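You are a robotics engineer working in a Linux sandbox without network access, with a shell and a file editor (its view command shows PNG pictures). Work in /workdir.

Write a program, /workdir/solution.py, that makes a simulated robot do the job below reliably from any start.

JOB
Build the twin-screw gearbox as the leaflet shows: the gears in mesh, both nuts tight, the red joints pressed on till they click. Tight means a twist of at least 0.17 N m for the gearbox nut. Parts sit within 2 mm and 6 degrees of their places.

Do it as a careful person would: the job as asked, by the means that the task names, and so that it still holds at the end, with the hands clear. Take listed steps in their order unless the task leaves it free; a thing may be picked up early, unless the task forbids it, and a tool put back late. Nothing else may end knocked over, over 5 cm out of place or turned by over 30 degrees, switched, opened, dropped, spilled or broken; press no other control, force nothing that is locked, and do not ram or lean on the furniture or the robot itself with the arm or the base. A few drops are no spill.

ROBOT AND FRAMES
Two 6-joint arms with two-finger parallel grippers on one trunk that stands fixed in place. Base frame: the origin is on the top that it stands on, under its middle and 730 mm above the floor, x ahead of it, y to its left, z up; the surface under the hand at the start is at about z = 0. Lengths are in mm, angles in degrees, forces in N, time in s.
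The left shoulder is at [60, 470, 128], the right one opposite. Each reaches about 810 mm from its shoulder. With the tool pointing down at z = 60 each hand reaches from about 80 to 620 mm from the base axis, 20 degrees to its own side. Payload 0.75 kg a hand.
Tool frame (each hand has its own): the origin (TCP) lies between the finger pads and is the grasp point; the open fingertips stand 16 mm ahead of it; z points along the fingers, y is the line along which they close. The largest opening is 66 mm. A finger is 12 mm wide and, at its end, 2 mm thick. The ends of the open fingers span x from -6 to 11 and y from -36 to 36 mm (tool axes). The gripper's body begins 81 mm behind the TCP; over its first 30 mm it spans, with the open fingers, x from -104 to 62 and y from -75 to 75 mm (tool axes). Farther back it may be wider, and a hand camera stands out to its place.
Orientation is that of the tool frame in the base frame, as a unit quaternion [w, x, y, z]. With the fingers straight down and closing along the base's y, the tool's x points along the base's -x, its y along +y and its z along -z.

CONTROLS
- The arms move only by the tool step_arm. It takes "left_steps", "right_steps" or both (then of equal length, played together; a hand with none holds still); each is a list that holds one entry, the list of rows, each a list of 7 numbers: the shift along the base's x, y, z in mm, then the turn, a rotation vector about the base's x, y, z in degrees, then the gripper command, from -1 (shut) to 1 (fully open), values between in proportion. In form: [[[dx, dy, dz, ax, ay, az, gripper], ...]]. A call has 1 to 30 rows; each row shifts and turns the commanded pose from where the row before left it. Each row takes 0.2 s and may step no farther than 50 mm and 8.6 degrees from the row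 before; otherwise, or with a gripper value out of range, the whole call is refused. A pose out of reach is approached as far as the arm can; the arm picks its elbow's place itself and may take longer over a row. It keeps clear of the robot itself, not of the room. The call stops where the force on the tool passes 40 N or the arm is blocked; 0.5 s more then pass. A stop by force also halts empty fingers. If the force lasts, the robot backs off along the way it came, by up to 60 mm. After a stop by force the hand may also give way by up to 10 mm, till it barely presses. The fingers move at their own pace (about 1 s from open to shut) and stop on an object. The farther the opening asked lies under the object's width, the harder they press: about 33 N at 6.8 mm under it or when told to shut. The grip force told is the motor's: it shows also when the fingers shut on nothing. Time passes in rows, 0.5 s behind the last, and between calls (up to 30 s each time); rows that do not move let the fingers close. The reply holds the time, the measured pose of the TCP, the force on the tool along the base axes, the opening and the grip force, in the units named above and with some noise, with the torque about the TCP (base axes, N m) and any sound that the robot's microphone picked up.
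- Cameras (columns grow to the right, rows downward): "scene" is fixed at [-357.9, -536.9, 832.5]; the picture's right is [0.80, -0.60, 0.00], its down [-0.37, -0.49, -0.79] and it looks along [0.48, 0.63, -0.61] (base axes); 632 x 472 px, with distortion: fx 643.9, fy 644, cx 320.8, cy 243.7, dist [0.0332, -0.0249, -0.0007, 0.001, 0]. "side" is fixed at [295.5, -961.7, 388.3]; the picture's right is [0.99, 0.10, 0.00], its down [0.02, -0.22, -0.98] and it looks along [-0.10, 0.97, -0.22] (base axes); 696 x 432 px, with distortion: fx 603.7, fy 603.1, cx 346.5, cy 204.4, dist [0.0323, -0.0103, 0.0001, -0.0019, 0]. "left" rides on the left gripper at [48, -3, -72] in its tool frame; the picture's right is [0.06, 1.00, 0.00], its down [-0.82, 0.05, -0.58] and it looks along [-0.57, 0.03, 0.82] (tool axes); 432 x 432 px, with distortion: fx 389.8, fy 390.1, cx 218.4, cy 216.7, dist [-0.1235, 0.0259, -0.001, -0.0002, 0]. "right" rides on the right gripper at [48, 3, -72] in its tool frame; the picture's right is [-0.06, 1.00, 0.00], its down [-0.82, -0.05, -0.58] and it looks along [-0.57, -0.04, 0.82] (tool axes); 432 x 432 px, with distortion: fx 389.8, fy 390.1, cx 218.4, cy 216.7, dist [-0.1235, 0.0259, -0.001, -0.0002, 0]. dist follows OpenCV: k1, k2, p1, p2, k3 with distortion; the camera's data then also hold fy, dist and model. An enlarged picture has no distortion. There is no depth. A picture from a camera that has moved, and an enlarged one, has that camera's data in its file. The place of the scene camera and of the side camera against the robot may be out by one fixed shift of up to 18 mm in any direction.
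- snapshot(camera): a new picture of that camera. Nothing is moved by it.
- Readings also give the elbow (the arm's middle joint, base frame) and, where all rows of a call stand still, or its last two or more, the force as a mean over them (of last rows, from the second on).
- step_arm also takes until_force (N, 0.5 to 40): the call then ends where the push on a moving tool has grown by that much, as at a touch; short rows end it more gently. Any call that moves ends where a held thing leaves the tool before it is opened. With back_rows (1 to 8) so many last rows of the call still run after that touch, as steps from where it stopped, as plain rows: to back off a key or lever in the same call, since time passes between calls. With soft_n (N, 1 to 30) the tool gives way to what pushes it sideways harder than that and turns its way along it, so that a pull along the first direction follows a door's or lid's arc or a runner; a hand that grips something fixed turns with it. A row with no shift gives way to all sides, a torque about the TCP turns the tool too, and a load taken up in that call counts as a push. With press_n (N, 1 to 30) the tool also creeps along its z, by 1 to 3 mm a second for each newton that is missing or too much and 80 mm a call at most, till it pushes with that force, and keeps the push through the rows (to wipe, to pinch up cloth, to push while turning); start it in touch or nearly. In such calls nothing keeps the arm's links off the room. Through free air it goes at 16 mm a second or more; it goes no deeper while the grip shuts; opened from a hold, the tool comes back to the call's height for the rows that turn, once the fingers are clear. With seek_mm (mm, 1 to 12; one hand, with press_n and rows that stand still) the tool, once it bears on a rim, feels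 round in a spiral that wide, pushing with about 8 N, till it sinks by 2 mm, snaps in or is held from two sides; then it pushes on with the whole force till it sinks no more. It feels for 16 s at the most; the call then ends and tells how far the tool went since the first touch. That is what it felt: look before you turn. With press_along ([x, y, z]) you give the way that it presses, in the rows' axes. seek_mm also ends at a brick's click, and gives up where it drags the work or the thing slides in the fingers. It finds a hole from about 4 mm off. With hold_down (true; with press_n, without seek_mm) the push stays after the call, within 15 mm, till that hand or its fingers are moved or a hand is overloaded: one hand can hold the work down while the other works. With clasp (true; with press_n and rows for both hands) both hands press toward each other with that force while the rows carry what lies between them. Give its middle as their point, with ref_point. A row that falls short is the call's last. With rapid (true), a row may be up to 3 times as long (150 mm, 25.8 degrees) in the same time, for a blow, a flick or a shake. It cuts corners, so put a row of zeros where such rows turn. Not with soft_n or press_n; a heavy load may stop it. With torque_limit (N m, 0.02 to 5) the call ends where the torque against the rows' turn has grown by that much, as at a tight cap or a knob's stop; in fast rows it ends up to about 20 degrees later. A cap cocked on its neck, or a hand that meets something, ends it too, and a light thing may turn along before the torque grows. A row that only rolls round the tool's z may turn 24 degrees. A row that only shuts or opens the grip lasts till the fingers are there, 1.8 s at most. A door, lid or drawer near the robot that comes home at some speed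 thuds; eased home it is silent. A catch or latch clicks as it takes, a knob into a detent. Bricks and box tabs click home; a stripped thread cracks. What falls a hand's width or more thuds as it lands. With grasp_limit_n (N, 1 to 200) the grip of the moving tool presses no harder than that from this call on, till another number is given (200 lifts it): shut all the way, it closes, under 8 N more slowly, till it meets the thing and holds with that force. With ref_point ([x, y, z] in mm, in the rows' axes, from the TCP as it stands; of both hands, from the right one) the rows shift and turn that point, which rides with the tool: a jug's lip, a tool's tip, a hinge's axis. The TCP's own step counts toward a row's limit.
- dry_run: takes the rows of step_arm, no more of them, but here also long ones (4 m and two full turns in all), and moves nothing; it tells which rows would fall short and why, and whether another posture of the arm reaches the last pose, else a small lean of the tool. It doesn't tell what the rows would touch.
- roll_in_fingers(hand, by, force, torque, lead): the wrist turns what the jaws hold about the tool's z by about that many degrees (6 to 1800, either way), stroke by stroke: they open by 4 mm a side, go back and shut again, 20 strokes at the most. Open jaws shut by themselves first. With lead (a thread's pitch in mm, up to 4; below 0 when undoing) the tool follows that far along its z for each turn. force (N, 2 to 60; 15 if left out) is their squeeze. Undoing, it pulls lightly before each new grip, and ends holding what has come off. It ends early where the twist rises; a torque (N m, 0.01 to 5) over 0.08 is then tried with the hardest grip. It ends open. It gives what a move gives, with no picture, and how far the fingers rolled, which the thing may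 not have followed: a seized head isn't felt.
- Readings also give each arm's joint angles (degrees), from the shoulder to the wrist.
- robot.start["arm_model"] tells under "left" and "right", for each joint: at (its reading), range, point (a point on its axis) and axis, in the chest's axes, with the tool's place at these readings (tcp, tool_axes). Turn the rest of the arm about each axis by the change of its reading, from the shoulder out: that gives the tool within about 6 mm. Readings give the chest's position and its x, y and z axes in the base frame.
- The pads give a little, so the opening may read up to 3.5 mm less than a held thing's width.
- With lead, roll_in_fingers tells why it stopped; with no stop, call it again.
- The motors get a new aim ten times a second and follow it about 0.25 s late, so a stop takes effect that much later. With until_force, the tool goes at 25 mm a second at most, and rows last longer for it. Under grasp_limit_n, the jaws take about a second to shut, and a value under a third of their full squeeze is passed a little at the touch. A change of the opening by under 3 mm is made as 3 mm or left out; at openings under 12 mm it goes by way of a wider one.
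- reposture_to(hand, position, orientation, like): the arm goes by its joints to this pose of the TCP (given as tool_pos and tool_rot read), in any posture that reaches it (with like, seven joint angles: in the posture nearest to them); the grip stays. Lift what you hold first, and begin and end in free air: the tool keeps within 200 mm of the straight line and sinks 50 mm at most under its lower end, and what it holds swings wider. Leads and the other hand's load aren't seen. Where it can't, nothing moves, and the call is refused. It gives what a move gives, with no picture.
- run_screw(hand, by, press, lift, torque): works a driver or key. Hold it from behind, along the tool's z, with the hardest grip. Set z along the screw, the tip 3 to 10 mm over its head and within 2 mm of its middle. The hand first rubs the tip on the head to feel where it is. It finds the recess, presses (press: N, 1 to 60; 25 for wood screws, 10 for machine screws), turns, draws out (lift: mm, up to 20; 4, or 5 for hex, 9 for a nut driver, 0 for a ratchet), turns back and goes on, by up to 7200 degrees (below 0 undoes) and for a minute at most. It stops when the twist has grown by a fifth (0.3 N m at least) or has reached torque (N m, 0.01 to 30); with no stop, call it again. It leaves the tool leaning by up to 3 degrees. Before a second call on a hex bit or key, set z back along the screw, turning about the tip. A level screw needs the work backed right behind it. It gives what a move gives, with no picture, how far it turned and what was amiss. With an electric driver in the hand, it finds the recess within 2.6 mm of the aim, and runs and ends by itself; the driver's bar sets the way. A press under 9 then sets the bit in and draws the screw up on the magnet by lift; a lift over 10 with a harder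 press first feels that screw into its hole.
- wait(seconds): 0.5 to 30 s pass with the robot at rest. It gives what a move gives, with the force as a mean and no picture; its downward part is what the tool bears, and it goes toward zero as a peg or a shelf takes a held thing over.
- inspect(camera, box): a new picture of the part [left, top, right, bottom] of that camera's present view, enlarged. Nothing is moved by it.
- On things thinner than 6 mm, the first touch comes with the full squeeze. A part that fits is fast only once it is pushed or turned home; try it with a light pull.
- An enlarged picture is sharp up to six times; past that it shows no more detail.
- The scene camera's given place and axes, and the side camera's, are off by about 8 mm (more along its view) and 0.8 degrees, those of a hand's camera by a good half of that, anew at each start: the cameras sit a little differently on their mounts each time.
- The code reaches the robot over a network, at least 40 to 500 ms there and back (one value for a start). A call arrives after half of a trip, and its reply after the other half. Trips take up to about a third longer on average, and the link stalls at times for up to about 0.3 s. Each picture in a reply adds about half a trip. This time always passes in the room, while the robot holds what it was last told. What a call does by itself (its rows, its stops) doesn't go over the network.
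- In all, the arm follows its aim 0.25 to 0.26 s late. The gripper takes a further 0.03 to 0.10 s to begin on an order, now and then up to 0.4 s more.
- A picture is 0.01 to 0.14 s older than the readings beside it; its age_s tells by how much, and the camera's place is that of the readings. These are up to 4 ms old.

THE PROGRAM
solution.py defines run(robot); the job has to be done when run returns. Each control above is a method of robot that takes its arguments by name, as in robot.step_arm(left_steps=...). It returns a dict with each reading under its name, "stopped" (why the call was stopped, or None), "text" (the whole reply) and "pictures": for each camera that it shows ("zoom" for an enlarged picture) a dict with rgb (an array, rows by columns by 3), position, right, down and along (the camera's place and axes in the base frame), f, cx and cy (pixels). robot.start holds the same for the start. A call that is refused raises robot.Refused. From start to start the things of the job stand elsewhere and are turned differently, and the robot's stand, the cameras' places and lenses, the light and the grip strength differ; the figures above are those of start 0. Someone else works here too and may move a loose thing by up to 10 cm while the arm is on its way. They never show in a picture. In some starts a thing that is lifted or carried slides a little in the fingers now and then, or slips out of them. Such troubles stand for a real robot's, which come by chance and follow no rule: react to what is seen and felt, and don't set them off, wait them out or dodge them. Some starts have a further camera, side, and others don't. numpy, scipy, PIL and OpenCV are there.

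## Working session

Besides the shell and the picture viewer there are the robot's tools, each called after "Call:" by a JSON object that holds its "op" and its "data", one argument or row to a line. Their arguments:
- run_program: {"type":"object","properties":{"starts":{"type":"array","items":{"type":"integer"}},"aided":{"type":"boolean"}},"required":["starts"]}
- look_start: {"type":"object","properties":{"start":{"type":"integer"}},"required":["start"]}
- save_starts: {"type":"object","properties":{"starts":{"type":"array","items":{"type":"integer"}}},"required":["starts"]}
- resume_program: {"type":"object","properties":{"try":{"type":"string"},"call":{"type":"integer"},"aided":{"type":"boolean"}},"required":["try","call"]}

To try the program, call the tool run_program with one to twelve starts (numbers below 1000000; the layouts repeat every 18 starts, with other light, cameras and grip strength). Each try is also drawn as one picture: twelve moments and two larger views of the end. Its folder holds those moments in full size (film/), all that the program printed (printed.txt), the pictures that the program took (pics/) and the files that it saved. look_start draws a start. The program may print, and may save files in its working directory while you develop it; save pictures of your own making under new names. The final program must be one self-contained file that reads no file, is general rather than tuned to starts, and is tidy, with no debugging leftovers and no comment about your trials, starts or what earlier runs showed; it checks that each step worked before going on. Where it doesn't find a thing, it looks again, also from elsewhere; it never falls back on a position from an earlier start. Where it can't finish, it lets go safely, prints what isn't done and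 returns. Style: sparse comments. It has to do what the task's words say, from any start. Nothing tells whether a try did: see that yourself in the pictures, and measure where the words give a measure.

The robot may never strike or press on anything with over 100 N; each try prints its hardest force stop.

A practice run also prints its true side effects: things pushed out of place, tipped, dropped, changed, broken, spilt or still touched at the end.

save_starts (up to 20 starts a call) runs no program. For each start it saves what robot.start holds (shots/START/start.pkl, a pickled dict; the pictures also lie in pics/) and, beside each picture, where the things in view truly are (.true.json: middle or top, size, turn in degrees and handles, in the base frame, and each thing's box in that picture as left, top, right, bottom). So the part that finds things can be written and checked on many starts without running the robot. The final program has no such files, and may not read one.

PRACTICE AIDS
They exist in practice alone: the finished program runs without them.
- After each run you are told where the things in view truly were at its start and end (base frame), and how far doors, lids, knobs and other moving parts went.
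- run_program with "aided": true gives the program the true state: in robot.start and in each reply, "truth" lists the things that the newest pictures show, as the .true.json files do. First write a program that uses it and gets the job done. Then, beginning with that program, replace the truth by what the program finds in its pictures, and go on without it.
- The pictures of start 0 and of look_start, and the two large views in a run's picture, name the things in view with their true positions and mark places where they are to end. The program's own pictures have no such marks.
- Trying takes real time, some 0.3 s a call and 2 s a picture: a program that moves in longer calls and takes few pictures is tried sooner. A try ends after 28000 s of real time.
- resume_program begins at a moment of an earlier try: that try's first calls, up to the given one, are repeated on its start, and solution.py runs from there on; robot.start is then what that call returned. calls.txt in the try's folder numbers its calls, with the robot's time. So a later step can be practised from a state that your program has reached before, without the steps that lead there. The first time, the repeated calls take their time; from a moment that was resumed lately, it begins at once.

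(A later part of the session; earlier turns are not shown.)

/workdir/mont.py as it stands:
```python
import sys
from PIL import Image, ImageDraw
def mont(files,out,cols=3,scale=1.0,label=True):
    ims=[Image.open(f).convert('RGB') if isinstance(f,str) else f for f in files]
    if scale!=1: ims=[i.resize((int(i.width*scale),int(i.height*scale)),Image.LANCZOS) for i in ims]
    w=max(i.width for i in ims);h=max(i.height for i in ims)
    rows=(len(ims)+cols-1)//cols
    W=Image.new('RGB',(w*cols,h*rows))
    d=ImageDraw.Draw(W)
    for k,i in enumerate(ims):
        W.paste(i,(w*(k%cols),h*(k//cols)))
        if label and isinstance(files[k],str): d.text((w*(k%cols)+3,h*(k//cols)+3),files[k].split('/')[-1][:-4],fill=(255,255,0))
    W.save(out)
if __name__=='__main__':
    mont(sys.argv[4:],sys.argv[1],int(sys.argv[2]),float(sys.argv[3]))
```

```bash
cd /workdir && ls runs | tail -20 && grep -h -B3 -A2 ' seek' runs/02[23]*/say.txt | cut -c1-170 | head -230
```

```text
020_start0
020_start1
020_start10
021_start0
022_start0
022_start1
022_start10
022_start16
023_start1
023_start11
023_start12
023_start13
023_start2
023_start3
023_start4
023_start5
023_start6
023_start7
023_start8
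023_start9
[171]   line [0.03 0.11 2.92 0.11 0.1  0.22]
[172]   gate 17 [ 0.26 -0.78 14.87 -0.05  0.08 -0.06] [-0.6  0.1  9.5]
[173]    ! step_arm stopped in row 2 (left hand): it sank and bears again, or is held from two sides; the commanded pose is now the measured one {}
[173]   seek [-0.37 -0.08 -0.23 -0.2  -0.09  0.06] [ 0.5 -1.8  3.1] stopped in row 2 (left hand): it sank and bears again, or is held from two sides; the commanded pose i
[174]   hold [-0.06 -0.08  0.05  0.22 -0.18  0.08]
[174]   base 0.56 415 [ 0.4  -0.17  0.24 -0.15  0.02 -0.1 ]
--
[319]   base 0.68 292 [-0.06 -0.01 -0.1   0.01  0.01  0.05]
[323]   line [0.44 0.4  2.31 0.16 0.25 0.03]
[324]   gate 12.2 [ 1.5  -0.53 11.28 -0.13 -0.25 -0.08] [ 2.9 -7.3  2.1]
[325]   seek [ 0.7  -0.3   5.82 -1.41 -0.89 -2.31] [-9.  14.   9.4] None
[326]   hold [-0.02  0.29 -1.22 -1.69 -0.31 -0.32]
[326]   base 0.68 233 [-0.49  0.43  0.54  0.05 -0.    0.05]
--
[622]   gate 29 [ 0.49 -0.62 26.   -0.39 -0.19  0.1 ] [ 0.6 -0.7  2.7]
[623]   gate 7 [-0.06  0.17  6.43 -0.27 -0.16  0.04] [-0.2 -0.5 10.2]
[624]    ! step_arm stopped in row 2 (left hand): it sank and bears again, or is held from two sides; the commanded pose is now the measured one {}
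[624]   seek [-0.16  0.42  0.73  0.01  0.06 -0.03] [-1.8  4.  -1.2] stopped in row 2 (left hand): it sank and bears again, or is held from two sides; the commanded pose i
[625]   hold [-0.12 -0.03  0.23  0.06 -0.01  0.  ]
[625]   base 0.68 274 [-0.32 -0.29  0.37  0.    0.05  0.04]
--
[741]   line [-0.56  0.16  4.08  0.11 -0.01 -0.02]
[742]   gate 12 [ 0.96 -1.32 11.34 -0.38 -0.33  0.04] [ 3.  -3.7 11.9]
[743]    ! step_arm stopped in row 2 (left hand): it sank and bears again, or is held from two sides; the commanded pose is now the measured one {}
[743]   seek [ 0.44 -0.77  4.92 -0.32 -0.18  0.09] [-0.2  0.9  1.3] stopped in row 2 (left hand): it sank and bears again, or is held from two sides; the commanded pose i
[744]   seat [-0.   -0.1   5.12 -0.32 -0.18  0.09] [-3.1  4.2 -2.1] 13.4
[745]   seat [ 0.    0.    5.12 -0.32 -0.18  0.09] [ 1.4 -2.2  1.4] 13.4
--
[793]   line [-0.47 -0.04  2.01  0.21 -0.01 -0.02]
[794]   gate 12 [-0.5  -0.77 10.2  -0.38 -0.18 -0.43] [ 4.3 -8.   3.3]
[795]    ! step_arm stopped in row 2 (left hand): it sank and bears again, or is held from two sides; the commanded pose is now the measured one {}
[795]   seek [ 0.89  1.04  1.54 -2.45 -1.06 -1.83] [-0.2  0.6  0.3] stopped in row 2 (left hand): it sank and bears again, or is held from two sides; the commanded pose i
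[796]   hold [ 0.3  -0.34 -0.49  0.82  0.45 -0.01]
[796]   base 0.54 307 [-1.17 -0.08  0.28  0.01  0.07 -0.02]
--
[850]   line [-1.34  0.5   0.04  0.2   0.39 -0.05]
[851]   gate 12 [ 0.88 -1.26  9.79 -0.37  0.06  0.06] [ 0.7 -0.1  4.9]
[852]    ! step_arm stopped in row 2 (left hand): it sank and bears again, or is held from two sides; the commanded pose is now the measured one {'heard': 'snap'}
[852]   seek [ 0.47 -0.1  -0.12 -0.55  0.28  2.91] [ 3.8 -1.3 -0.1] stopped in row 2 (left hand): it sank and bears again, or is held from two sides; the commanded pose i
[853]   hold [ 0.56  0.19 -1.45 -0.32  3.02  0.38]
[853]   base 0.58 412 [ 0.01  1.21 -0.12  0.03  0.17 -0.06]
--
[64]   base 0.96 56 [ 0.17 -0.   -0.19 -0.    0.01  0.03]
[68]   line [-0.63  0.4   1.88  0.16  0.04 -0.02]
[69]   gate 7 [ 0.41  0.21  4.74 -0.37 -0.19 -0.03] [-0.5 -1.8  2.9]
[70]   seek [ 0.57 -0.33  0.37 -1.73  0.08 -0.81] [-8.3  6.3  9.9] None
[71]   hold [ 0.04 -0.   -0.04  0.04  0.01 -0.  ]
[71]   base 0.95 58 [-0.46  0.01  0.11  0.    0.    0.01]
--
[93]   line [-0.48  0.43  1.57  0.57 -0.06 -0.31]
[94]   gate 7 [-0.04 -0.24  5.25 -0.08 -0.09  0.04] [ 1.4 -1.   8.6]
[95]    ! step_arm stopped in row 2 (left hand): it sank and bears again, or is held from two sides; the commanded pose is now the measured one {}
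[95]   seek [-0.49 -0.02  0.05 -0.14 -0.18  0.24] [-3.6  3.9 -2.1] stopped in row 2 (left hand): it sank and bears again, or is held from two sides; the commanded pose is
[96]   hold [ 0.27  0.02 -0.73 -0.01  0.5  -0.  ]
[96]   base 0.0 0 [0. 0. 0. 0. 0. 0.]
--
[115]   base 0.78 200 [-0.02  0.25  0.11  0.02 -0.02  0.02]
[117]   line [-0.36  0.11  3.39 -0.06  0.08 -0.09]
[118]   gate 14 [ 0.2  -0.83 11.66 -0.32 -0.16 -0.14] [  6.5 -11.4   3.1]
[119]   seek [ 1.27 -1.22 -1.85 -2.36 -1.1  -3.18] [ 1.8 -7.8 11.5] None
[120]   hold [-0.05  1.17 -1.45 -1.43 -0.02 -2.24]
[120]   base 0.8 128 [-1.39  1.21 -0.04  0.01  0.07 -0.04]
--
[142]   line [-0.31  0.02  1.99  0.07  0.01 -0.16]
[143]   gate 14 [ 0.93 -1.87 14.13 -0.66 -0.3   0.3 ] [0.5 1.1 7.9]
[144]    ! step_arm stopped in row 2 (left hand): it sank and bears again, or is held from two sides; the commanded pose is now the measured one {}
[144]   seek [ 0.66 -2.45  1.16 -0.99 -0.3   0.47] [-3.5  2.4 -0.3] stopped in row 2 (left hand): it sank and bears again, or is held from two sides; the commanded pose i
[145]   seat [-0.04 -0.19  3.29 -0.48 -0.38  0.12] [-7.6  8.  -2.2] 4.8
[146]   seat [ 0.23 -0.3   3.37 -0.4  -0.45  0.14] [-8.   7.8  0.5] 4.8
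--
[151]   line [-0.12 -0.18  0.83  0.34 -0.09 -0.13]
[152]   gate 14 [ 0.89 -0.18 13.88 -0.45  0.23  0.22] [0.2 1.2 9.6]
[153]    ! step_arm stopped in row 2 (left hand): it sank and bears again, or is held from two sides; the commanded pose is now the measured one {}
[153]   seek [ 0.3   0.62  0.53 -0.78  0.23  0.39] [-3.4  3.5  0.1] stopped in row 2 (left hand): it sank and bears again, or is held from two sides; the commanded pose i
[154]   hold [ 1.5  -0.21 -1.15  0.26  2.17 -0.04]
[154]   base 0.55 186 [-0.21  1.34 -0.13 -0.09  0.02  0.  ]
--
[201]   line [0.4  0.02 0.45 0.22 0.08 0.19]
[202]   gate 17 [-0.51 -0.89 14.43 -0.12 -0.06 -0.27] [  5.3 -10.3   0.9]
[203]   gate 10.5 [ 0.12  0.08 13.89 -0.56 -0.43 -0.08] [-2.6  3.4 11.3]
[204]   seek [-0.07  0.15 -2.21 -1.54 -0.53 -0.95] [-2.  -0.9  8.4] None
[205]   hold [ 0.57 -0.02 -1.76 -0.08  1.27 -0.88]
[205]   base 0.49 569 [ 0.7   0.71  0.24 -0.16 -0.09 -0.07]
--
[252]   line [-0.27 -0.44  4.27 -0.24 -0.16  0.18]
[253]   gate 48.2 [ 0.14 -0.87 46.88 -0.33 -0.08 -0.2 ] [ 0.9 -1.5 10.5]
[254]    ! step_arm stopped in row 2 (left hand): it sank and bears again, or is held from two sides; the commanded pose is now the measured one {}
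[254]   seek [ 0.11  0.25  0.5   0.22 -0.28 -0.24] [-2.7  2.4 -1.5] stopped in row 2 (left hand): it sank and bears again, or is held from two sides; the commanded pose i
[255]   hold [ 0.54 -0.06 -0.22  0.1   1.12 -0.  ]
[255]   base 0.57 343 [-0.35 -0.42  0.2  -0.03 -0.03 -0.08]
--
[276]   line [-0.62 -0.14  2.14  0.04 -0.04 -0.26]
[277]   gate 20.3 [ 0.35 -0.59 18.17  0.2   0.13 -0.17] [ 0.3 -1.6  9.5]
[278]    ! step_arm stopped in row 2 (left hand): it sank and bears again, or is held from two sides; the commanded pose is now the measured one {}
[278]   seek [ 0.07 -0.56 -0.14 -0.03  0.03 -0.04] [ 2.1 -5.3  5.6] stopped in row 2 (left hand): it sank and bears again, or is held from two sides; the commanded pose i
[279]   hold [ 0.02 -0.   -0.09 -0.15  0.13  0.03]
[279]   base 0.66 232 [-0.26  0.28 -0.01  0.06  0.02  0.08]
--
[299]   base 0.63 353 [-0.22 -1.16  0.23 -0.07  0.05  0.02]
[300]   line [ 0.35 -0.37  1.37 -0.27  0.04 -0.07]
[301]   gate 12.2 [ 0.17  0.25 10.99  0.6  -0.25 -0.09] [ 6.8 13.   4.1]
[302]   seek [ 0.36  2.21  3.19  1.55 -0.95  0.84] [-1.6 -3.4 13. ] None
[303]   hold [-0.09  0.07 -2.04 -0.86  1.81 -9.77]
[303]   base 0.53 267 [-0.12 -0.28 -0.26 -0.1  -0.02 -0.01]
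--
[557]   line [-0.75 -0.02  1.96 -0.11  0.3  -0.12]
[558]   gate 12.2 [-0.17  0.01 11.12 -0.14 -0.11  0.31] [ 0.4 -1.4 12.2]
[559]    ! step_arm stopped in row 2 (left hand): it sank and bears again, or is held from two sides; the commanded pose is now the measured one {}
[559]   seek [-0.74  0.6   6.22  0.4   0.18  0.  ] [-0.7  0.   0.8] stopped in row 2 (left hand): it sank and bears again, or is held from two sides; the commanded pose i
[560]   hold [ 0.17  0.05 -0.48 -0.44 -0.33  0.29]
[560]   base 0.6 286 [ 0.85 -0.53 -0.16  0.01 -0.02  0.03]
--
[731]   line [0.06 0.74 1.55 0.19 0.05 0.41]
[732]   gate 29 [ 0.36 -0.29 24.95 -0.24 -0.14 -0.4 ] [  8.9 -15.7   2.7]
[733]   gate 7 [-0.07 -0.41  5.44 -0.66 -0.33 -0.35] [  7.1 -11.5   2.5]
[734]   seek [ 0.03 -0.98 -0.44 -2.19 -0.4  -2.77] [-3.9 -0.4 11.8] None
[735]   hold [-0.23  0.09 -0.79 -0.58 -1.17 -0.01]
[735]   base 0.63 260 [-0.36 -0.08  0.24  0.01  0.05  0.06]
--
[833]   line [0.43 0.18 2.   0.   0.03 0.01]
[834]   gate 12 [ 0.85 -0.19 10.31 -0.16 -0.29  0.07] [  4.2 -13.6   2.9]
[835]    ! step_arm stopped in row 2 (left hand): it sank and bears again, or is held from two sides; the commanded pose is now the measured one {'heard': 'snap'}
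[835]   seek [ 2.31 -0.67 -0.36 -1.06 -1.2  -0.4 ] [-0.4 -1.7  3.5] stopped in row 2 (left hand): it sank and bears again, or is held from two sides; the commanded pose i
[836]   hold [ 0.79  0.59 -1.64 -0.86  3.67  0.97]
[836]   base 0.27 317 [-0.83  1.07 -0.69 -0.15  0.1   0.11]
--
[211]   line [ 0.02  0.39  2.59  0.    0.22 -0.26]
[212]   gate 17 [ 0.94 -1.05 15.43 -0.35 -0.23  0.23] [0.8 0.9 6.2]
[213]    ! step_arm stopped in row 2 (left hand): it sank and bears again, or is held from two sides; the commanded pose is now the measured one {}
[213]   seek [ 0.39  0.2   4.55 -0.59 -0.65  0.59] [-2.9  3.  -0.8] stopped in row 2 (left hand): it sank and bears again, or is held from two sides; the commanded pose i
[214]   seat [-0.   -0.38  5.74 -0.49 -0.51 -0.21] [-4.3  7.3  1.8] 22.0
[215]   seat [ 0.09 -0.4   5.26 -0.55 -0.41 -0.21] [-6.2  7.2  6.6] 22.0
--
[221]   gate 17 [ 1.12 -0.4  14.39  0.07 -0.03  0.37] [-1.3  1.6  8.3]
[222]   gate 10.5 [-0.37 -0.17 13.93 -0.18 -0.05  0.39] [-3.1  7.2 16.5]
[223]    ! step_arm stopped in row 2 (left hand): it sank and bears again, or is held from two sides; the commanded pose is now the measured one {}
[223]   seek [-0.78  0.78  4.75 -0.31 -0.02  0.54] [-2.5  4.   0. ] stopped in row 2 (left hand): it sank and bears again, or is held from two sides; the commanded pose i
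[224]   seat [ 0.14 -0.2   4.75 -0.37 -0.2   0.3 ] [-0.1  1.8  9.2] 22.0
[225]   seat [ 0.04 -0.3   4.75 -0.37 -0.2   0.3 ] [-2.1  5.6  8.5] 22.0
--
[343]   line [ 0.28  0.43  2.18 -0.06  0.13  0.27]
[344]   gate 20.3 [-0.34  0.03 18.58 -0.22 -0.03 -0.11] [-1.5  2.  10.7]
[345]    ! step_arm stopped in row 2 (left hand): it sank and bears again, or is held from two sides; the commanded pose is now the measured one {}
[345]   seek [-0.71  0.32  0.4  -0.05 -0.21 -0.2 ] [-1.1  1.3  0.1] stopped in row 2 (left hand): it sank and bears again, or is held from two sides; the commanded pose i
[346]   hold [ 0.09 -0.01 -0.16  0.    0.26 -0.21]
[346]   base 0.68 186 [ 0.13 -0.55  0.33  0.05 -0.27  0.09]
--
[549]   line [ 1.05  0.91  3.59 -0.   -0.09 -0.06]
[550]   gate 12.2 [ 1.06 -0.96 11.76 -0.51 -0.54  0.13] [-0.4  0.2 10.3]
[551]    ! step_arm stopped in row 2 (left hand): it sank and bears again, or is held from two sides; the commanded pose is now the measured one {}
[551]   seek [-1.2   0.7   5.64 -0.59 -0.61  0.33] [-0.9 -0.6  2.1] stopped in row 2 (left hand): it sank and bears again, or is held from two sides; the commanded pose i
[552]   hold [-0.06 -0.03  0.09  0.14  0.14 -0.27]
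[552]   base 0.69 284 [ 1.24 -0.46 -0.08  0.04 -0.02  0.03]
--
[715]   line [ 0.12  0.52  0.21  0.3   0.11 -0.12]
[716]   gate 29 [ 1.97 -1.76 27.23 -0.38 -0.04  0.25] [ 3.3 -6.7  0.7]
[717]    ! step_arm stopped in row 2 (left hand): it sank and bears again, or is held from two sides; the commanded pose is now the measured one {}
[717]   seek [-0.16  0.16  0.84 -1.66 -0.82  1.13] [-2.   2.4 -1.8] stopped in row 2 (left hand): it sank and bears again, or is held from two sides; the commanded pose i
[718]   hold [-0.21  0.01 -0.09 -0.24 -0.86 -0.  ]
[718]   base 0.6 252 [ 0.58  0.44  0.11  0.02  0.06 -0.01]
--
[754]   gate 29 [ 1.32 -0.12 24.81 -0.26 -0.    0.01] [-0.1 -0.5  3.4]
[755]   gate 7 [-0.81 -0.74  5.94 -0.4   0.09 -0.31] [-1.9  1.6 13.1]
[756]    ! step_arm stopped in row 2 (left hand): it sank and bears again, or is held from two sides; the commanded pose is now the measured one {}
[756]   seek [-1.3  -0.26  2.96 -0.56  0.21 -0.63] [ 2.  -2.1  3.2] stopped in row 2 (left hand): it sank and bears again, or is held from two sides; the commanded pose i
[757]   seat [ 0.04 -0.25  2.93 -0.48 -0.31 -0.26] [-1.1  2.8  8.3] 15.8
[758]   seat [-0.01 -0.25  2.93 -0.48 -0.47 -0.25] [-3.   4.8  9.1] 15.8
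--
[826]   line [-0.9  -0.46  0.6  -0.13  0.26 -0.01]
[827]   gate 12 [-0.39  1.23  9.68  0.49  0.3  -0.19] [2.9 4.6 4.6]
[828]    ! step_arm stopped in row 2 (right hand): it sank and bears again, or is held from two sides; the commanded pose is now the measured one {'heard': 'snap'}
[828]   seek [-2.02  2.42 -0.59  1.34 -0.09 -2.26] [-3. -4. -1.] stopped in row 2 (right hand): it sank and bears again, or is held from two sides; the commanded pose is 
[829]   hold [-1.07  0.13 -2.72 -0.19 -5.1  -0.22]
[829]   base 0.46 186 [ 2.09 -1.9  -0.28 -0.08  0.12  0.  ]
--
[118]   line [-0.14 -0.48  1.91  0.13  0.01  0.02]
[119]   gate 7 [ 0.45 -0.16  6.5  -0.27 -0.09 -0.12] [-0.5  0.2  9.2]
[120]    ! step_arm stopped in row 2 (left hand): it sank and bears again, or is held from two sides; the commanded pose is now the measured one {}
[120]   seek [-0.47  0.41 -0.01 -0.59 -0.12 -0.07] [-3.5  4.1 -1.5] stopped in row 2 (left hand): it sank and bears again, or is held from two sides; the commanded pose i
[121]   hold [ 0.23  0.11 -0.07 -0.22  0.96  0.  ]
[121]   base 0.0 0 [0. 0. 0. 0. 0. 0.]
--
[203]   gate 17 [ 0.85 -0.61 13.73  0.06  0.21 -0.14] [ 0.  -1.2  6.8]
[204]   gate 10.5 [ 0.2  -0.03 13.2  -0.05 -0.01  0.19] [-0.6  1.  16.6]
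[205]    ! step_arm stopped in row 2 (left hand): it sank and bears again, or is held from two sides; the commanded pose is now the measured one {}
[205]   seek [-0.21  0.59 -0.92  0.12 -0.05  0.44] [-2.1  3.5 -1. ] stopped in row 2 (left hand): it sank and bears again, or is held from two sides; the commanded pose i
[206]   hold [-0.43  0.06  0.11 -0.38 -1.18 -0.42]
[206]   base 0.5 471 [-0.78 -0.34 -0.45  0.14 -0.09 -0.29]
--
[659]   gate 29 [-0.93  0.84 21.5  -0.06 -0.12 -0.17] [  9.2 -14.4   3.8]
[660]   gate 7 [-0.33 -0.37  6.63 -0.83 -0.34  0.19] [ 5.8 -8.7  5.7]
[661]    ! step_arm stopped in row 2 (left hand): it sank and bears again, or is held from two sides; the commanded pose is now the measured one {}
[661]   seek [ 2.11 -1.34 -0.19 -1.72 -0.88  0.42] [ 2.5 -3.1  3.8] stopped in row 2 (left hand): it sank and bears again, or is held from two sides; the commanded pose i
[662]   hold [-0.17 -0.09  0.03  0.19 -0.65  0.01]
[662]   base 0.51 271 [-0.08  0.58 -0.36  0.01  0.09  0.03]
--
[704]   line [-0.37  0.17  3.12  0.03 -0.06  0.12]
[705]   gate 29 [-0.76  0.87 25.2   0.21 -0.22  0.02] [ 1.4 -2.8  3.7]
[706]   gate 7 [ 0.12 -0.29  4.98 -0.34 -0.34  0.09] [ 1.2 -2.3  4. ]
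[707]   seek [ 0.7  -2.9  -0.66  0.05  0.08  0.01] [-6.4  8.8  1.3] None
[708]   hold [ 1.67 -0.07 -0.66  0.2   0.49 -0.01]
[708]   base 0.53 256 [0.06 0.31 0.   0.01 0.1  0.07]
--
[824]   line [-0.27  0.17  2.31  0.01 -0.25  0.19]
[825]   gate 12 [ 0.29 -0.77 10.15 -0.27 -0.32 -0.1 ] [  4.3 -12.7   1.6]
[826]    ! step_arm stopped in row 2 (left hand): it sank and bears again, or is held from two sides; the commanded pose is now the measured one {'heard': 'snap'}
[826]   seek [-0.26  0.83 -1.29 -1.14 -1.65  0.66] [-1.7  4.9 -0.6] stopped in row 2 (left hand): it sank and bears again, or is held from two sides; the commanded pose i
[827]   hold [ 0.17 -0.55 -0.15  0.88  0.11  0.87]
[827]   base 0.5 233 [ 0.21 -0.58 -0.37 -0.04  0.11 -0.06]
--
[164]   line [-0.53  0.19  3.11 -0.03 -0.1   0.03]
[165]   gate 14 [ 1.24 -2.9  14.17 -0.59 -0.34 -0.02] [ 1.4 -2.4  9.9]
[166]    ! step_arm stopped in row 2 (left hand): it sank and bears again, or is held from two sides; the commanded pose is now the measured one {}
[166]   seek [ 1.19 -0.79 -0.06 -1.22 -0.47 -0.53] [-2.7  2.5 -2. ] stopped in row 2 (left hand): it sank and bears again, or is held from two sides; the commanded pose i
[167]   hold [ 1.24 -0.28 -0.24  0.36  1.47  0.01]
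[167]   base 0.79 174 [-1.17  0.07 -0.03  0.01  0.02  0.01]
--
[189]   line [-0.31 -0.24  1.34  0.11  0.18  0.19]
[190]   gate 17 [ 0.26 -0.99 14.79 -0.36 -0.13 -0.04] [ 7.6 -8.6  2.3]
[191]    ! step_arm stopped in row 2 (left hand): it sank and bears again, or is held from two sides; the commanded pose is now the measured one {}
[191]   seek [ 0.29  0.3  -0.87 -1.69 -1.73  0.7 ] [-0.7  1.5 -1. ] stopped in row 2 (left hand): it sank and bears again, or is held from two sides; the commanded pose i
[192]   hold [-0.7   0.   -0.21 -0.21 -3.59 -0.55]
[192]   base 0.58 479 [-0.18 -0.4  -0.17  0.06 -0.13 -0.1 ]
--
[213]   line [-0.16  0.07  3.16 -0.13  0.06 -0.14]
[214]   gate 17 [ 0.46 -0.83 15.61 -0.27 -0.27 -0.2 ] [ 1.9 -0.6  3.6]
[215]    ! step_arm stopped in row 2 (left hand): it sank and bears again, or is held from two sides; the commanded pose is now the measured one {}
[215]   seek [-0.19 -0.44 -0.53 -0.45 -0.26 -0.12] [-2.1  2.1 -1.3] stopped in row 2 (left hand): it sank and bears again, or is held from two sides; the commanded pose i
[216]   hold [ 0.11  0.06 -0.01 -0.36  0.85 -0.12]
[216]   base 0.44 537 [ 0.05  0.6   0.18  0.09 -0.04  0.22]
```

```bash
cd /workdir && grep -n -B14 -A8 'FAILED' runs/023_start7/say.txt | cut -c1-200 | head -150
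```

```text
203-[326]   measured 6.1 0.77 [-0.49  0.21  6.76 -0.65 -0.12 -8.54]
204-[329]   base 0.59 982 [ 0.6   0.01 -0.38  0.23  0.39  0.01]
205-[329]   measured 6.1 0.8 [-0.62  0.24  7.06 -0.34 -0.39  3.14]
206-[334]   grip [-0.15  0.67 -0.41  0.01 -0.17  0.05] 23.0 30.8
207-[336]   rolled 5.24 154.88 [-0.47  1.18  4.64] [-6.2 -8.3  3.5] 0.03 23.0
208-[343]   grip [-0.69  0.12 -1.58 -0.17  0.01  0.2 ] 23.0 31.1
209-[345]   rolled 4.38 154.44 [-0.71  0.45  3.25] [-5.5 -7.5 -8.5] 0.03 23.0
210-[352]   grip [-0.48  0.42  0.42 -0.18 -0.35  0.11] 23.0 30.4
211-[354]   rolled 3.52 154.08 [-0.83  0.87  4.2 ] [-6.6 -7.8 -8.2] 0.09 23.0
212-[365]   grip [-0.12  0.58  3.58  0.04 -0.28 -0.12] 23.2 30.7
213-[367]   rolled 2.66 154.97 [-0.64  1.07  6.3 ] [ -7.4 -11.1   0.5] 0.04 23.2
214-[374]   grip [-0.26  0.46  0.19  0.24  0.25 -0.12] 23.5 31.0
215-[376]   rolled 1.8 154.88 [-0.31  0.68  1.34] [3.1 6.9 5.2] 0.07 23.5
216-[379]    ! step_arm stopped in row 23 (right hand): the force on the tool passed its limit at 46 N (the readings are from after the stop); the commanded pose is now the measured one {}
217:[379] FAILED the right arm was stopped: stopped in row 23 (right hand): the force on the tool passed its limit at 46 N (the readings are from after the stop); the commanded pose is now the measure
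218-[384]   base 0.61 913 [-0.48  0.   -0.22 -0.16 -0.57 -0.03]
219-[384]   measured 6.1 0.76 [ 0.67  0.21  2.56 -0.    0.4   5.5 ]
220-[387]   base 0.61 909 [-0.48 -0.06 -0.3  -0.17 -0.57 -0.05]
221-[387]   measured 6.1 0.74 [ 0.65  0.22  2.52 -0.    0.3   5.48]
222-[391]   grip [ 0.28  0.03 -1.15  0.16  0.01  0.09] 23.2 30.0
223-[393]   rolled 1.16 155.01 [ 0.49  0.02 -0.22] [-3.  -8.3  0. ] -0.0 23.2
224-[400]    ! step_arm stopped in row 3 (right hand): the force on the tool passed its limit at 51 N (the readings are from after the stop); the commanded pose is now the measured one {}
225:[400] FAILED the right arm was stopped: stopped in row 3 (right hand): the force on the tool passed its limit at 51 N (the readings are from after the stop); the commanded pose is now the measured
226-[405]   base 0.68 878 [-0.28  0.34  0.55 -0.61 -0.35 -0.03]
227-[405]   measured 6.1 0.79 [ 0.32 -0.39  0.96  0.48  0.02 -0.92]
228-[408]   base 0.68 897 [-0.37  0.5   0.7  -0.58 -0.35 -0.01]
229-[408]   measured 6.1 0.76 [ 0.32 -0.37  0.84  0.43  0.02 -0.88]
230-[413]   grip [ 1.12 -0.12 -1.39 -0.03 -0.15 -0.03] 23.0 30.8
231-[414]   rolled 0.12 -76.74 [ 0.77 -1.01 -1.59] [-1.4 -5.2  5.1] 0.03 23.0
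232-[415]   rolled -0.1 1.49 [-0.38 -0.68 -1.98] [0.6 1.2 7.9] 0.05 23.0
233-[416]   rolled -0.31 79.54 [-0.39  0.37 -2.45] [0.8 2.4 8. ] 0.02 23.0
--
382-[744]   seat [ 0.08 -0.41  6.28  0.18 -0.72 -0.63] [-2.6  9.8  5. ] 13.6
383-[745]   hold [-0.01  0.06  0.02 -0.08  0.03  0.08]
384-[745]   base 0.45 308 [-0.14  0.17  0.29 -0.25  0.08  0.21]
385-[745]   seen [ 0.31 -0.56  6.16  0.51 -0.76 -0.81]
386-[749]   base 0.73 302 [ 0.18  0.45 -0.54  0.11  0.18 -0.05]
387-[749]   measured 5.0 0.78 [-0.26  0.19  6.21 -0.13 -1.13  0.  ]
388-[752]   base 0.85 997 [-0.22  0.38  0.43  0.1  -0.14 -0.09]
389-[752]   measured 5.0 0.78 [ 0.01  0.21  6.05 -0.1  -1.3  -0.  ]
390-[756]   press 15 [ 3.56 -1.52  5.49 -2.27 -1.97  0.98] [ 6.2 -6.7 15.7]
391-[757]   press 22 [ 6.06 -3.56  5.26 -3.91 -3.02  1.24] [ 4.2 -4.3 26.6]
392-[758]   press 30 [ 7.49 -5.69  5.25 -4.91 -3.39  1.28] [ 4.2 -3.2 35.7]
393-[761]   base 0.65 465 [ 0.22 -0.09 -0.54  0.01  0.14  0.04]
394-[761]   measured 0 0.21 [ 0.35 -1.02 -4.16  0.1   0.16  0.  ]
395-[761]   measured 5.0 0.16 [ 0.69 -0.7   5.25 -0.55 -0.42 -0.  ]
396:[761] FAILED the joint does not show at its place
397-[768]   base 0.74 696 [-0.36 -0.   -0.39 -0.01 -0.72 -0.22]
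398-[768]   measured 5.0 0.67 [0.16 0.11 4.94 0.1  0.54 0.  ]
399-[771]   base 0.74 696 [-0.27  0.15 -0.11  0.24 -0.48 -0.05]
400-[771]   measured 5.0 0.76 [-0.19  0.09  4.9   0.01  0.62  0.  ]
401-[777]   press 15 [ 0.53 -5.4   5.24 -2.01 -1.03 -0.01] [ 2.6 -7.4 18.7]
402-[778]   press 22 [ 1.53 -7.55  4.87 -3.25 -1.77  0.23] [ 1.6 -4.7 27.2]
403-[779]   press 30 [ 2.35 -8.63  4.79 -4.14 -2.26  0.23] [ 1.1 -4.1 34.7]
404-[782]   base 0.81 351 [-0.04  0.14  0.06 -0.03 -0.03 -0.01]
405-[782]   measured 0 0.77 [0.15 0.25 4.38 0.33 0.7  0.  ]
406:[782] FAILED the joint is not home
407-[788]   base 0.68 705 [-0.    0.23  0.01 -0.03 -0.45 -0.17]
408-[788]   measured 5.0 0.69 [0.33 0.2  4.07 0.44 0.28 0.  ]
409-[791]   base 0.6 888 [-0.26  0.35 -0.23 -0.08 -0.37 -0.06]
410-[791]   measured 5.0 0.79 [0.39 0.09 4.3  0.44 0.29 0.  ]
411-[794]   press 15 [ 0.15 -2.1   5.25 -2.57 -1.53  0.17] [ 1.1 -6.5 16.4]
412-[795]    ! step_arm None {'heard': 'snap'}
413-[795]   press 22 [ 0.04 -5.31  0.69 -3.89 -2.38  0.22] [ 0.1 -3.9 26.6]
414-[798]   base 0.61 438 [-0.06 -0.2  -0.05  0.02 -0.13 -0.01]
```

```bash
cd /workdir; cat t_plan.py dev.py logs.py
```

```text
from dev import *
import time
import dev
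def say(*a): OUT.append(a)
dev.say=say
KN={'bronze bush':BUSH,'large gear':LARGE_GEAR,'small gear':SMALL_GEAR,'spacer sleeve':SLEEVE,'bearing bar':BAR,'gearbox nut':NUT,'drive joint':JOINT}
def truth(s):
    th={}
    for f in glob.glob(f'shots/{s}/pics/*.true.json'):
        for t in json.load(open(f))['things']: th[(t['name'],tuple(t['centre']))]=t
    return list(th.values())
def world(s):
    class R: pass
    r=R();r.start=pickle.load(open(f'shots/{s}/start.pkl','rb'));B=Builder(r);th=truth(s);sc=B.scene
    sc.base=shift(*BASES[s],0);sc.bare[:]=((GRID>(-100,-600))&(GRID<(620,640))).all(2)
    if s==16: sc.walls[1,1]=700
    for t in th:
        if t['name'] in KN:
            k=KN[t['name']];p=Part(k,np.array([*t['centre'][:2],0]),1);p.pose=shift(*t['centre'][:2],0)@turn(Z,t['yaw'])@k.rests[1 if k is LARGE_GEAR and t['tilt']>20 else 0];sc.parts.append(p)
            sc.bare&=~footprint(apply(p.pose,k.corners),8)
    sc.bare&=~footprint(apply(sc.base,box_corners((-40,-108,0),(40,108,0))),10)
    return B
if __name__=='__main__':
  BASES=pickle.load(open('bases.pkl','rb'))
  for s in map(int,sys.argv[1:]):
    B=world(s);line=[];t0=time.time()
    for step in leaflet():
        OUT=[]
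        try:
            st=B.ways_in(step);taker=st[0].arm;near=taker.shoulder*(1,.55,0)+200*X
            part=min([p for p in B.scene.parts if p.kind is step.kind],key=lambda p:norm(p.place-near));txt=''
            for moves in range(4):
                g,d=B.plan(part,st,6+10*moves+6*(step.kind is JOINT));txt+='%s%+.0f(%.0f)'%(g.arm.name[0].upper(),OUT[-1][-2],OUT[-1][5])
                if d: break
                part.pose=B.best_rest(g.arm,taker,part,g.hold).tag;B.scene.gaps={};txt+='>'
        except Failed as e: txt='FAIL '+str(e)
        except ValueError: line.append('none');continue
        B.scene.take_away(part);B.scene.mounted.append((step.kind,step.seat));line.append(step.kind.name[:2]+':'+txt.replace('L+0','').replace('L-0',''))
    print(s,BASES[s],'%.0fs'%(time.time()-t0),' '.join(line),flush=True)
import glob,pickle,os,sys,json,__main__
for _f in sorted(glob.glob('/workdir/src/*.py')): exec(compile(open(_f).read(),_f,'exec'))
from PIL import Image
from mont import mont
np.set_printoptions(precision=2,suppress=True,linewidth=200)
def cam_pose(p):
    l,_,r=np.linalg.svd(np.c_[p['right'],p['down'],p['along']]);return pose(l@r,p['position'])
def tool_pose(r,h):
    w,x,y,z=r[h+'_tool_rot'];return pose(Rotation.from_quat([x,y,z,w]).as_matrix(),r[h+'_tool_pos'])
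def undist(p,k=.92):
    if 'dist' not in p: return p
    K=np.array([[p['f'],0,p['cx']],[0,p['fy'],p['cy']],[0,0,1]]);N=np.array([[p['f']*k,0,p['cx']],[0,p['f']*k,p['cy']],[0,0,1]])
    m=cv2.initUndistortRectifyMap(K,p['dist'],None,N,p['rgb'].shape[1::-1],cv2.CV_32FC1)
    q={a:b for a,b in p.items() if a!='dist'};q['f']=p['f']*k;q['rgb']=cv2.remap(p['rgb'],*m,cv2.INTER_CUBIC,borderMode=cv2.BORDER_REPLICATE);return q
def overlay(v,bodies,others=(),s=1,text='',col=(255,0,255),im=None):
    im=cv2.resize(v.rgb,None,fx=s,fy=s,interpolation=cv2.INTER_CUBIC) if im is None else np.array(im)
    if bodies:
        P,_=v.outline(bodies,others)
        for u in ((v.project(P)+.5)*s-.5).round().astype(int): im[u[1],u[0]]=col
    if text: cv2.putText(im,text,(3,12),cv2.FONT_HERSHEY_SIMPLEX,.4,(255,255,0),1)
    return Image.fromarray(im)
def refine(make,p0,sd,cases,iters=6,sig=(3,2,1.4,1,1,.7)):
    Shape.frozen={}
    """cases: dicts views, T, modes, arg, others. make(p,arg)->list of Body in frame T. Joint LS of shape params and poses."""
    keys=list(sd);p=dict(p0);k=len(keys)
    for c in cases: c.setdefault('a',np.zeros(c['modes'].shape[1]))
    for s in sig:
        A=np.diag([1/sd[q]**2 for q in keys]);b=np.array([(p0[q]-p[q])/sd[q]**2 for q in keys]);keep=[];sc=[]
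        for c in cases:
            T=moved(c['T'],c['modes']@c['a']);m=c['modes'].shape[1];H=np.zeros((k+m,k+m));g=np.zeros(k+m)
            B=lambda p:[Body(sh,T@t) for sh,t in make(p,c.get('arg'))]
            for v in c['views']:
                P,Tn=v.outline(B(p),c.get('others',()))
                if len(P)<5: continue
                u,n,rate=v.linearise(P,Tn,T[:3,3]);off,w=v.match(u,n,s);sc.append(w.mean())
                cols=[]
                for q in keys:
                    e=sd[q]*.01;al=np.vstack([np.c_[apply(t,x[0]),x[1]@t[:3,:3].T] for sh,t in B({**p,q:p[q]+e}) for x in [sh.edges(apply(inv(t),v.camera[:3,3]),v.f/4)]])
                    d,i=cKDTree(np.c_[al[:,:3],al[:,3:]*3]).query(np.c_[P,Tn*3]);x=((v.project(al[i,:3])-u)*n).sum(1);cols.append(x/e*(abs(x)<1.5))
                J=np.c_[np.array(cols).T,np.einsum('ni,nij->nj',n,rate)@c['modes']]
                H+=(J.T*w)@J/(4*s*s);g+=(J.T*w)@off/(4*s*s)
            Hm=np.linalg.inv(H[k:,k:]+np.eye(m));gm=g[k:]-c['a']
            A+=H[:k,:k]-H[:k,k:]@Hm@H[k:,:k];b+=g[:k]-H[:k,k:]@Hm@gm;keep.append((Hm,gm,H[k:,:k]))
        d=np.linalg.solve(A,b)
        for q,x in zip(keys,d): p[q]+=x
        for c,(Hm,gm,C) in zip(cases,keep): c['a']=c['a']+Hm@(gm-C@d)
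    for c in cases: c['fit']=moved(c['T'],c['modes']@c['a'])
    print({q:'%.3f+-%.3f'%(p[q],e) for q,e in zip(keys,np.sqrt(np.diag(np.linalg.inv(A))))},'score %.2f'%np.mean(sc))
    return p
for _n in ("View","Body","Shape"): globals()[_n].__module__="dev"
def say(*a): print(*[round(float(x),2) if isinstance(x,(float,np.floating)) else x for x in a])
def checkpoint(*a): pass
def load_ck(pat):
    import io,zlib
    class U(pickle.Unpickler):
        def persistent_load(s,p): return None if p=='robot' else globals()[p[1:]] if p[0]=='C' else {k.name:k for k in KINDS}[p[1:]]
    return U(io.BytesIO(zlib.decompress(open(sorted(glob.glob('/workdir/runs/'+pat))[0],'rb').read()))).load()[0]
from dev import *
SH={'base':BASE,**{k.name+'-':k.toothless for k in KINDS},**{k.name:k.shape for k in KINDS}}
class Log:
    def __init__(s,run):
        s.d=pickle.load(open(glob.glob(f'/workdir/runs/{run}/log.pkl')[0],'rb'));s.fits=s.d['fits'];s.moves=s.d['moves'];s.c={}
    def view(s,n):
        if n not in s.c:
            p=s.d['pics'][n];s.c[n]=View(dict(rgb=cv2.imdecode(p['jpg'],1),f=p['f'],cx=p['c'][0],cy=p['c'][1]),p['camera'],[Body(f,T) for f,T in zip(FINGERS.values(),p['fingers'])]);s.c[n].n=n
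        return s.c[n]
    def bodies(s,bs): return [Body(SH[n],T) for n,T in bs if n in SH]
    def call(s,f): return s.d['pics'][f['views'][0]]['call']
    def draw(s,f,scale=1,k=0,im=None,col=(255,0,255)):
        return overlay(s.view(f['views'][k]),s.bodies(f['bodies']),s.bodies(f['others']),scale,'' if im else '%d %s %s %.2f n%d'%(s.d['pics'][f['views'][k]]['call'],f['who'][:22],f['bodies'][0][0],f['score'],f['count']),col,im)
    def best(s,test=lambda f:True):
        b={}
        for f in s.fits:
            key=(tuple(f['views']),f['bodies'][0][0])
            if test(f) and (key not in b or f['score']>b[key]['score']): b[key]=f
        return list(b.values())
    def calls(s,lo,hi,scale=1):
        ims={}
        for f in s.best():
            for k,n in enumerate(f['views']):
                if lo<=s.d['pics'][n]['call']<=hi:
                    ims[n]=s.draw(f,scale,k,ims.get(n),(0,255,255) if n in ims else (255,0,255))
        return [ims[n] for n in sorted(ims)]
def sheet(ims,cols=4,out='/tmp/m.png',scale=1):
    ims=[np.array(i) for i in ims];h=max(i.shape[0] for i in ims);w=max(i.shape[1] for i in ims)
    ims=[np.pad(i,((0,h-i.shape[0]),(0,w-i.shape[1]),(0,0))) for i in ims]
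    cols=min(cols,len(ims))
    while len(ims)%cols: ims.append(ims[0]*0)
    M=Image.fromarray(np.vstack([np.hstack(ims[i:i+cols]) for i in range(0,len(ims),cols)]))
    (M if scale==1 else M.resize((int(M.width*scale),int(M.height*scale)),Image.LANCZOS)).save(out)
if __name__=='__main__':
    a=sys.argv;sheet(Log(a[1]).calls(int(a[2]),int(a[3])),int(a[4]) if len(a)>4 else 4,scale=float(a[5]) if len(a)>5 else 1)
```

```bash
cd /workdir && ls runs/023_start2 runs/023_start2/film | head -50; grep -n -A70 'bar ' runs/023_start2/say.txt | cut -c1-190 | head -110
```

```text
runs/023_start2:
calls.txt
ck_00.0_50.pkl
ck_01.0_104.pkl
ck_02.0_152.pkl
ck_03.0_176.pkl
ck_04.0_205.pkl
ck_05.0_248.pkl
ck_06.0_278.pkl
ck_07.0_303.pkl
ck_08.0_333.pkl
film
film.png
log.pkl
pics
printed.txt
say.txt
solution.py

runs/023_start2/film:
00_0s.png
01_46s.png
02_74s.png
03_127s.png
04_172s.png
05_251s.png
06_316s.png
07_440s.png
08_546s.png
09_759s.png
10_890s.png
11_1037s.png
192:[336] bar [402.15 129.73   0.  ] [-0.02 -0.    1.  ] left direct 1.0 0.0 lean 0.0 [ 46.19  30.95  79.87  -1.89  70.51 -32.55]
193-[338]  pick 0.9 [-0.8  -0.44  1.38  0.23 -0.01 -0.01]
194-[341]  at [-0.45 -0.01 -0.21 -0.07  0.14 -0.02]
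195-[344]  hold [-0.24  0.03 -0.43 -0.34  0.23 -0.04] 25.2
196-[344]  insert 1.07 [ 63.71  10.7   89.38  -1.51  81.3  -21.06]
197-[345]    ! step_arm stopped in row 5 (left hand): the held thing left the tool; the commanded pose is now the measured one {}
198-[345] FAILED the left arm was stopped: stopped in row 5 (left hand): the held thing left the tool; the commanded pose is now the measured one
199:[359] bar [333.24 138.32   0.  ] [-0.  0.  1.] left direct 4.49 3.45 lean 0.0 [ 51.84  22.65  96.36  -1.92  62.37 -27.64]
200-[361]  pick 0.75 [ 0.05 -0.24  1.22 -0.11 -0.01  0.14]
201-[363]  at [ 1.03 -0.45  1.03 -0.61 -0.16  0.52]
202-[366]  hold [-3.43 -0.03  0.64  0.05  0.62  0.88] 25.5
203-[366]  insert 1.14 [ 63.59   9.77  90.46  -1.68  80.64 -20.25]
204-[368]   hold [ 0.07 -0.01  1.14 -0.02  1.94 -0.43]
205-[368]   base 0.92 105 [0.17 0.04 0.56 0.04 0.05 0.12]
206-[370]   hold [-2.98 -0.01  0.22  0.07 -0.26  0.02]
207-[370]   base 0.87 107 [ 0.13  0.    0.7  -0.   -0.04  0.08]
208-[376]   line [ 0.19 -0.53  1.18  0.16  0.07  0.01]
209-[377]   gate 20.3 [0.41 1.65 9.25 0.87 0.51 0.29] [ 0.  -3.6 22.5]
210-[378]   seat [ 1.09  2.17 -4.46  0.58  0.13  0.13] [ 2.  -3.7 23.7] 19.4
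211:[379] FAILED the bar is not in the fingers
212-[388]   base 0.79 627 [ 0.26  0.44  0.11 -0.   -0.    0.  ]
213-[388]   measured 0 0.24 [ 0.2   0.01  4.19  1.26  0.16 -0.7 ]
214-[388]   measured 4 0.25 [ 0.2   0.05  5.33  0.68  0.09 -0.7 ]
215-[388]   measured 20.3 0.31 [-2.53  0.26 19.63 -1.96 -2.79  0.42]
216:[399] bar [329.26  70.91   0.  ] [0. 0. 1.] left direct 11.63 5.5 lean -20.0 [ 59.98  47.21  55.34  -8.26  97.92 -12.7 ]
217-[401]  pick 0.8 [-0.05 -0.02 -0.33  0.   -0.15  0.03]
218-[403]  at [ 0.17 -0.64 -0.14  0.01 -0.01 -0.08]
219-[406]  hold [-0.1   0.03  1.39 -0.15 -0.1  -0.11] 25.2
220-[406]  insert 6.15 [ 58.07  -1.62 107.49  10.41  58.75 148.33]
221-[407]    ! step_arm stopped in row 5 (left hand): the held thing left the tool; the commanded pose is now the measured one {}
222-[407] FAILED the left arm was stopped: stopped in row 5 (left hand): the held thing left the tool; the commanded pose is now the measured one
223:[422] bar [324.97  86.74   0.  ] [ 0. -0.  1.] left direct 18.84 13.97 lean -10.0 [ 58.67  35.21  75.5   -6.48  79.74 -19.72]
224-[424]  pick 0.81 [-0.04 -0.45 -0.38  0.12 -0.08  0.08]
225-[429]    ! step_arm stopped in row 3 (left hand): the force on the tool passed its limit at 41 N (the readings are from after the stop); the commanded pose is now the measured one {}
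226-[429] FAILED the left arm was stopped: stopped in row 3 (left hand): the force on the tool passed its limit at 41 N (the readings are from after the stop); the commanded pose is now the 
227:[434] bar [324.63  86.72   0.  ] [-0.01 -0.    1.  ] right direct 19.04 13.71 lean 20.0 [ 61.57  46.4   55.88  12.86  61.04 -39.58]
228-[437]  pick 0.87 [-0.07 -0.13  1.61 -0.2   0.29 -0.  ]
229-[444] FAILED the fingers do not get down to the bar
230:[450] bar [325.16  86.84   0.  ] [0. 0. 1.] left direct 26.68 21.7 lean -10.0 [ 58.64  35.21  75.51  -6.48  79.73 -19.75]
231-[452]  pick 0.83 [-0.14 -0.92  0.16  0.22  0.06  0.06]
232-[458] FAILED the fingers do not get down to the bar
233:[463] bar [324.83  86.87   0.  ] [-0.01 -0.    1.  ] right direct 27.19 21.49 lean 20.0 [ 61.56  46.46  55.77  12.86  61.1  -39.59]
234-[466]  pick 0.86 [-0.18 -0.4   1.43 -0.24  0.47  0.  ]
235-[473] FAILED the fingers do not get down to the bar
236:[479] bar [325.22  86.6    0.  ] [0. 0. 1.] left MOVE 34.54 22.04 lean 15.0 [ 53.01  21.41  99.54   8.9   48.15 -33.01]
237-[481]  pick 0.92 [-0.25  0.76  0.52  0.08 -0.01  0.02]
238-[485]    ! step_arm stopped in row 3 (left hand): the force on the tool passed its limit at 40 N (the readings are from after the stop); the commanded pose is now the measured one {}
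```

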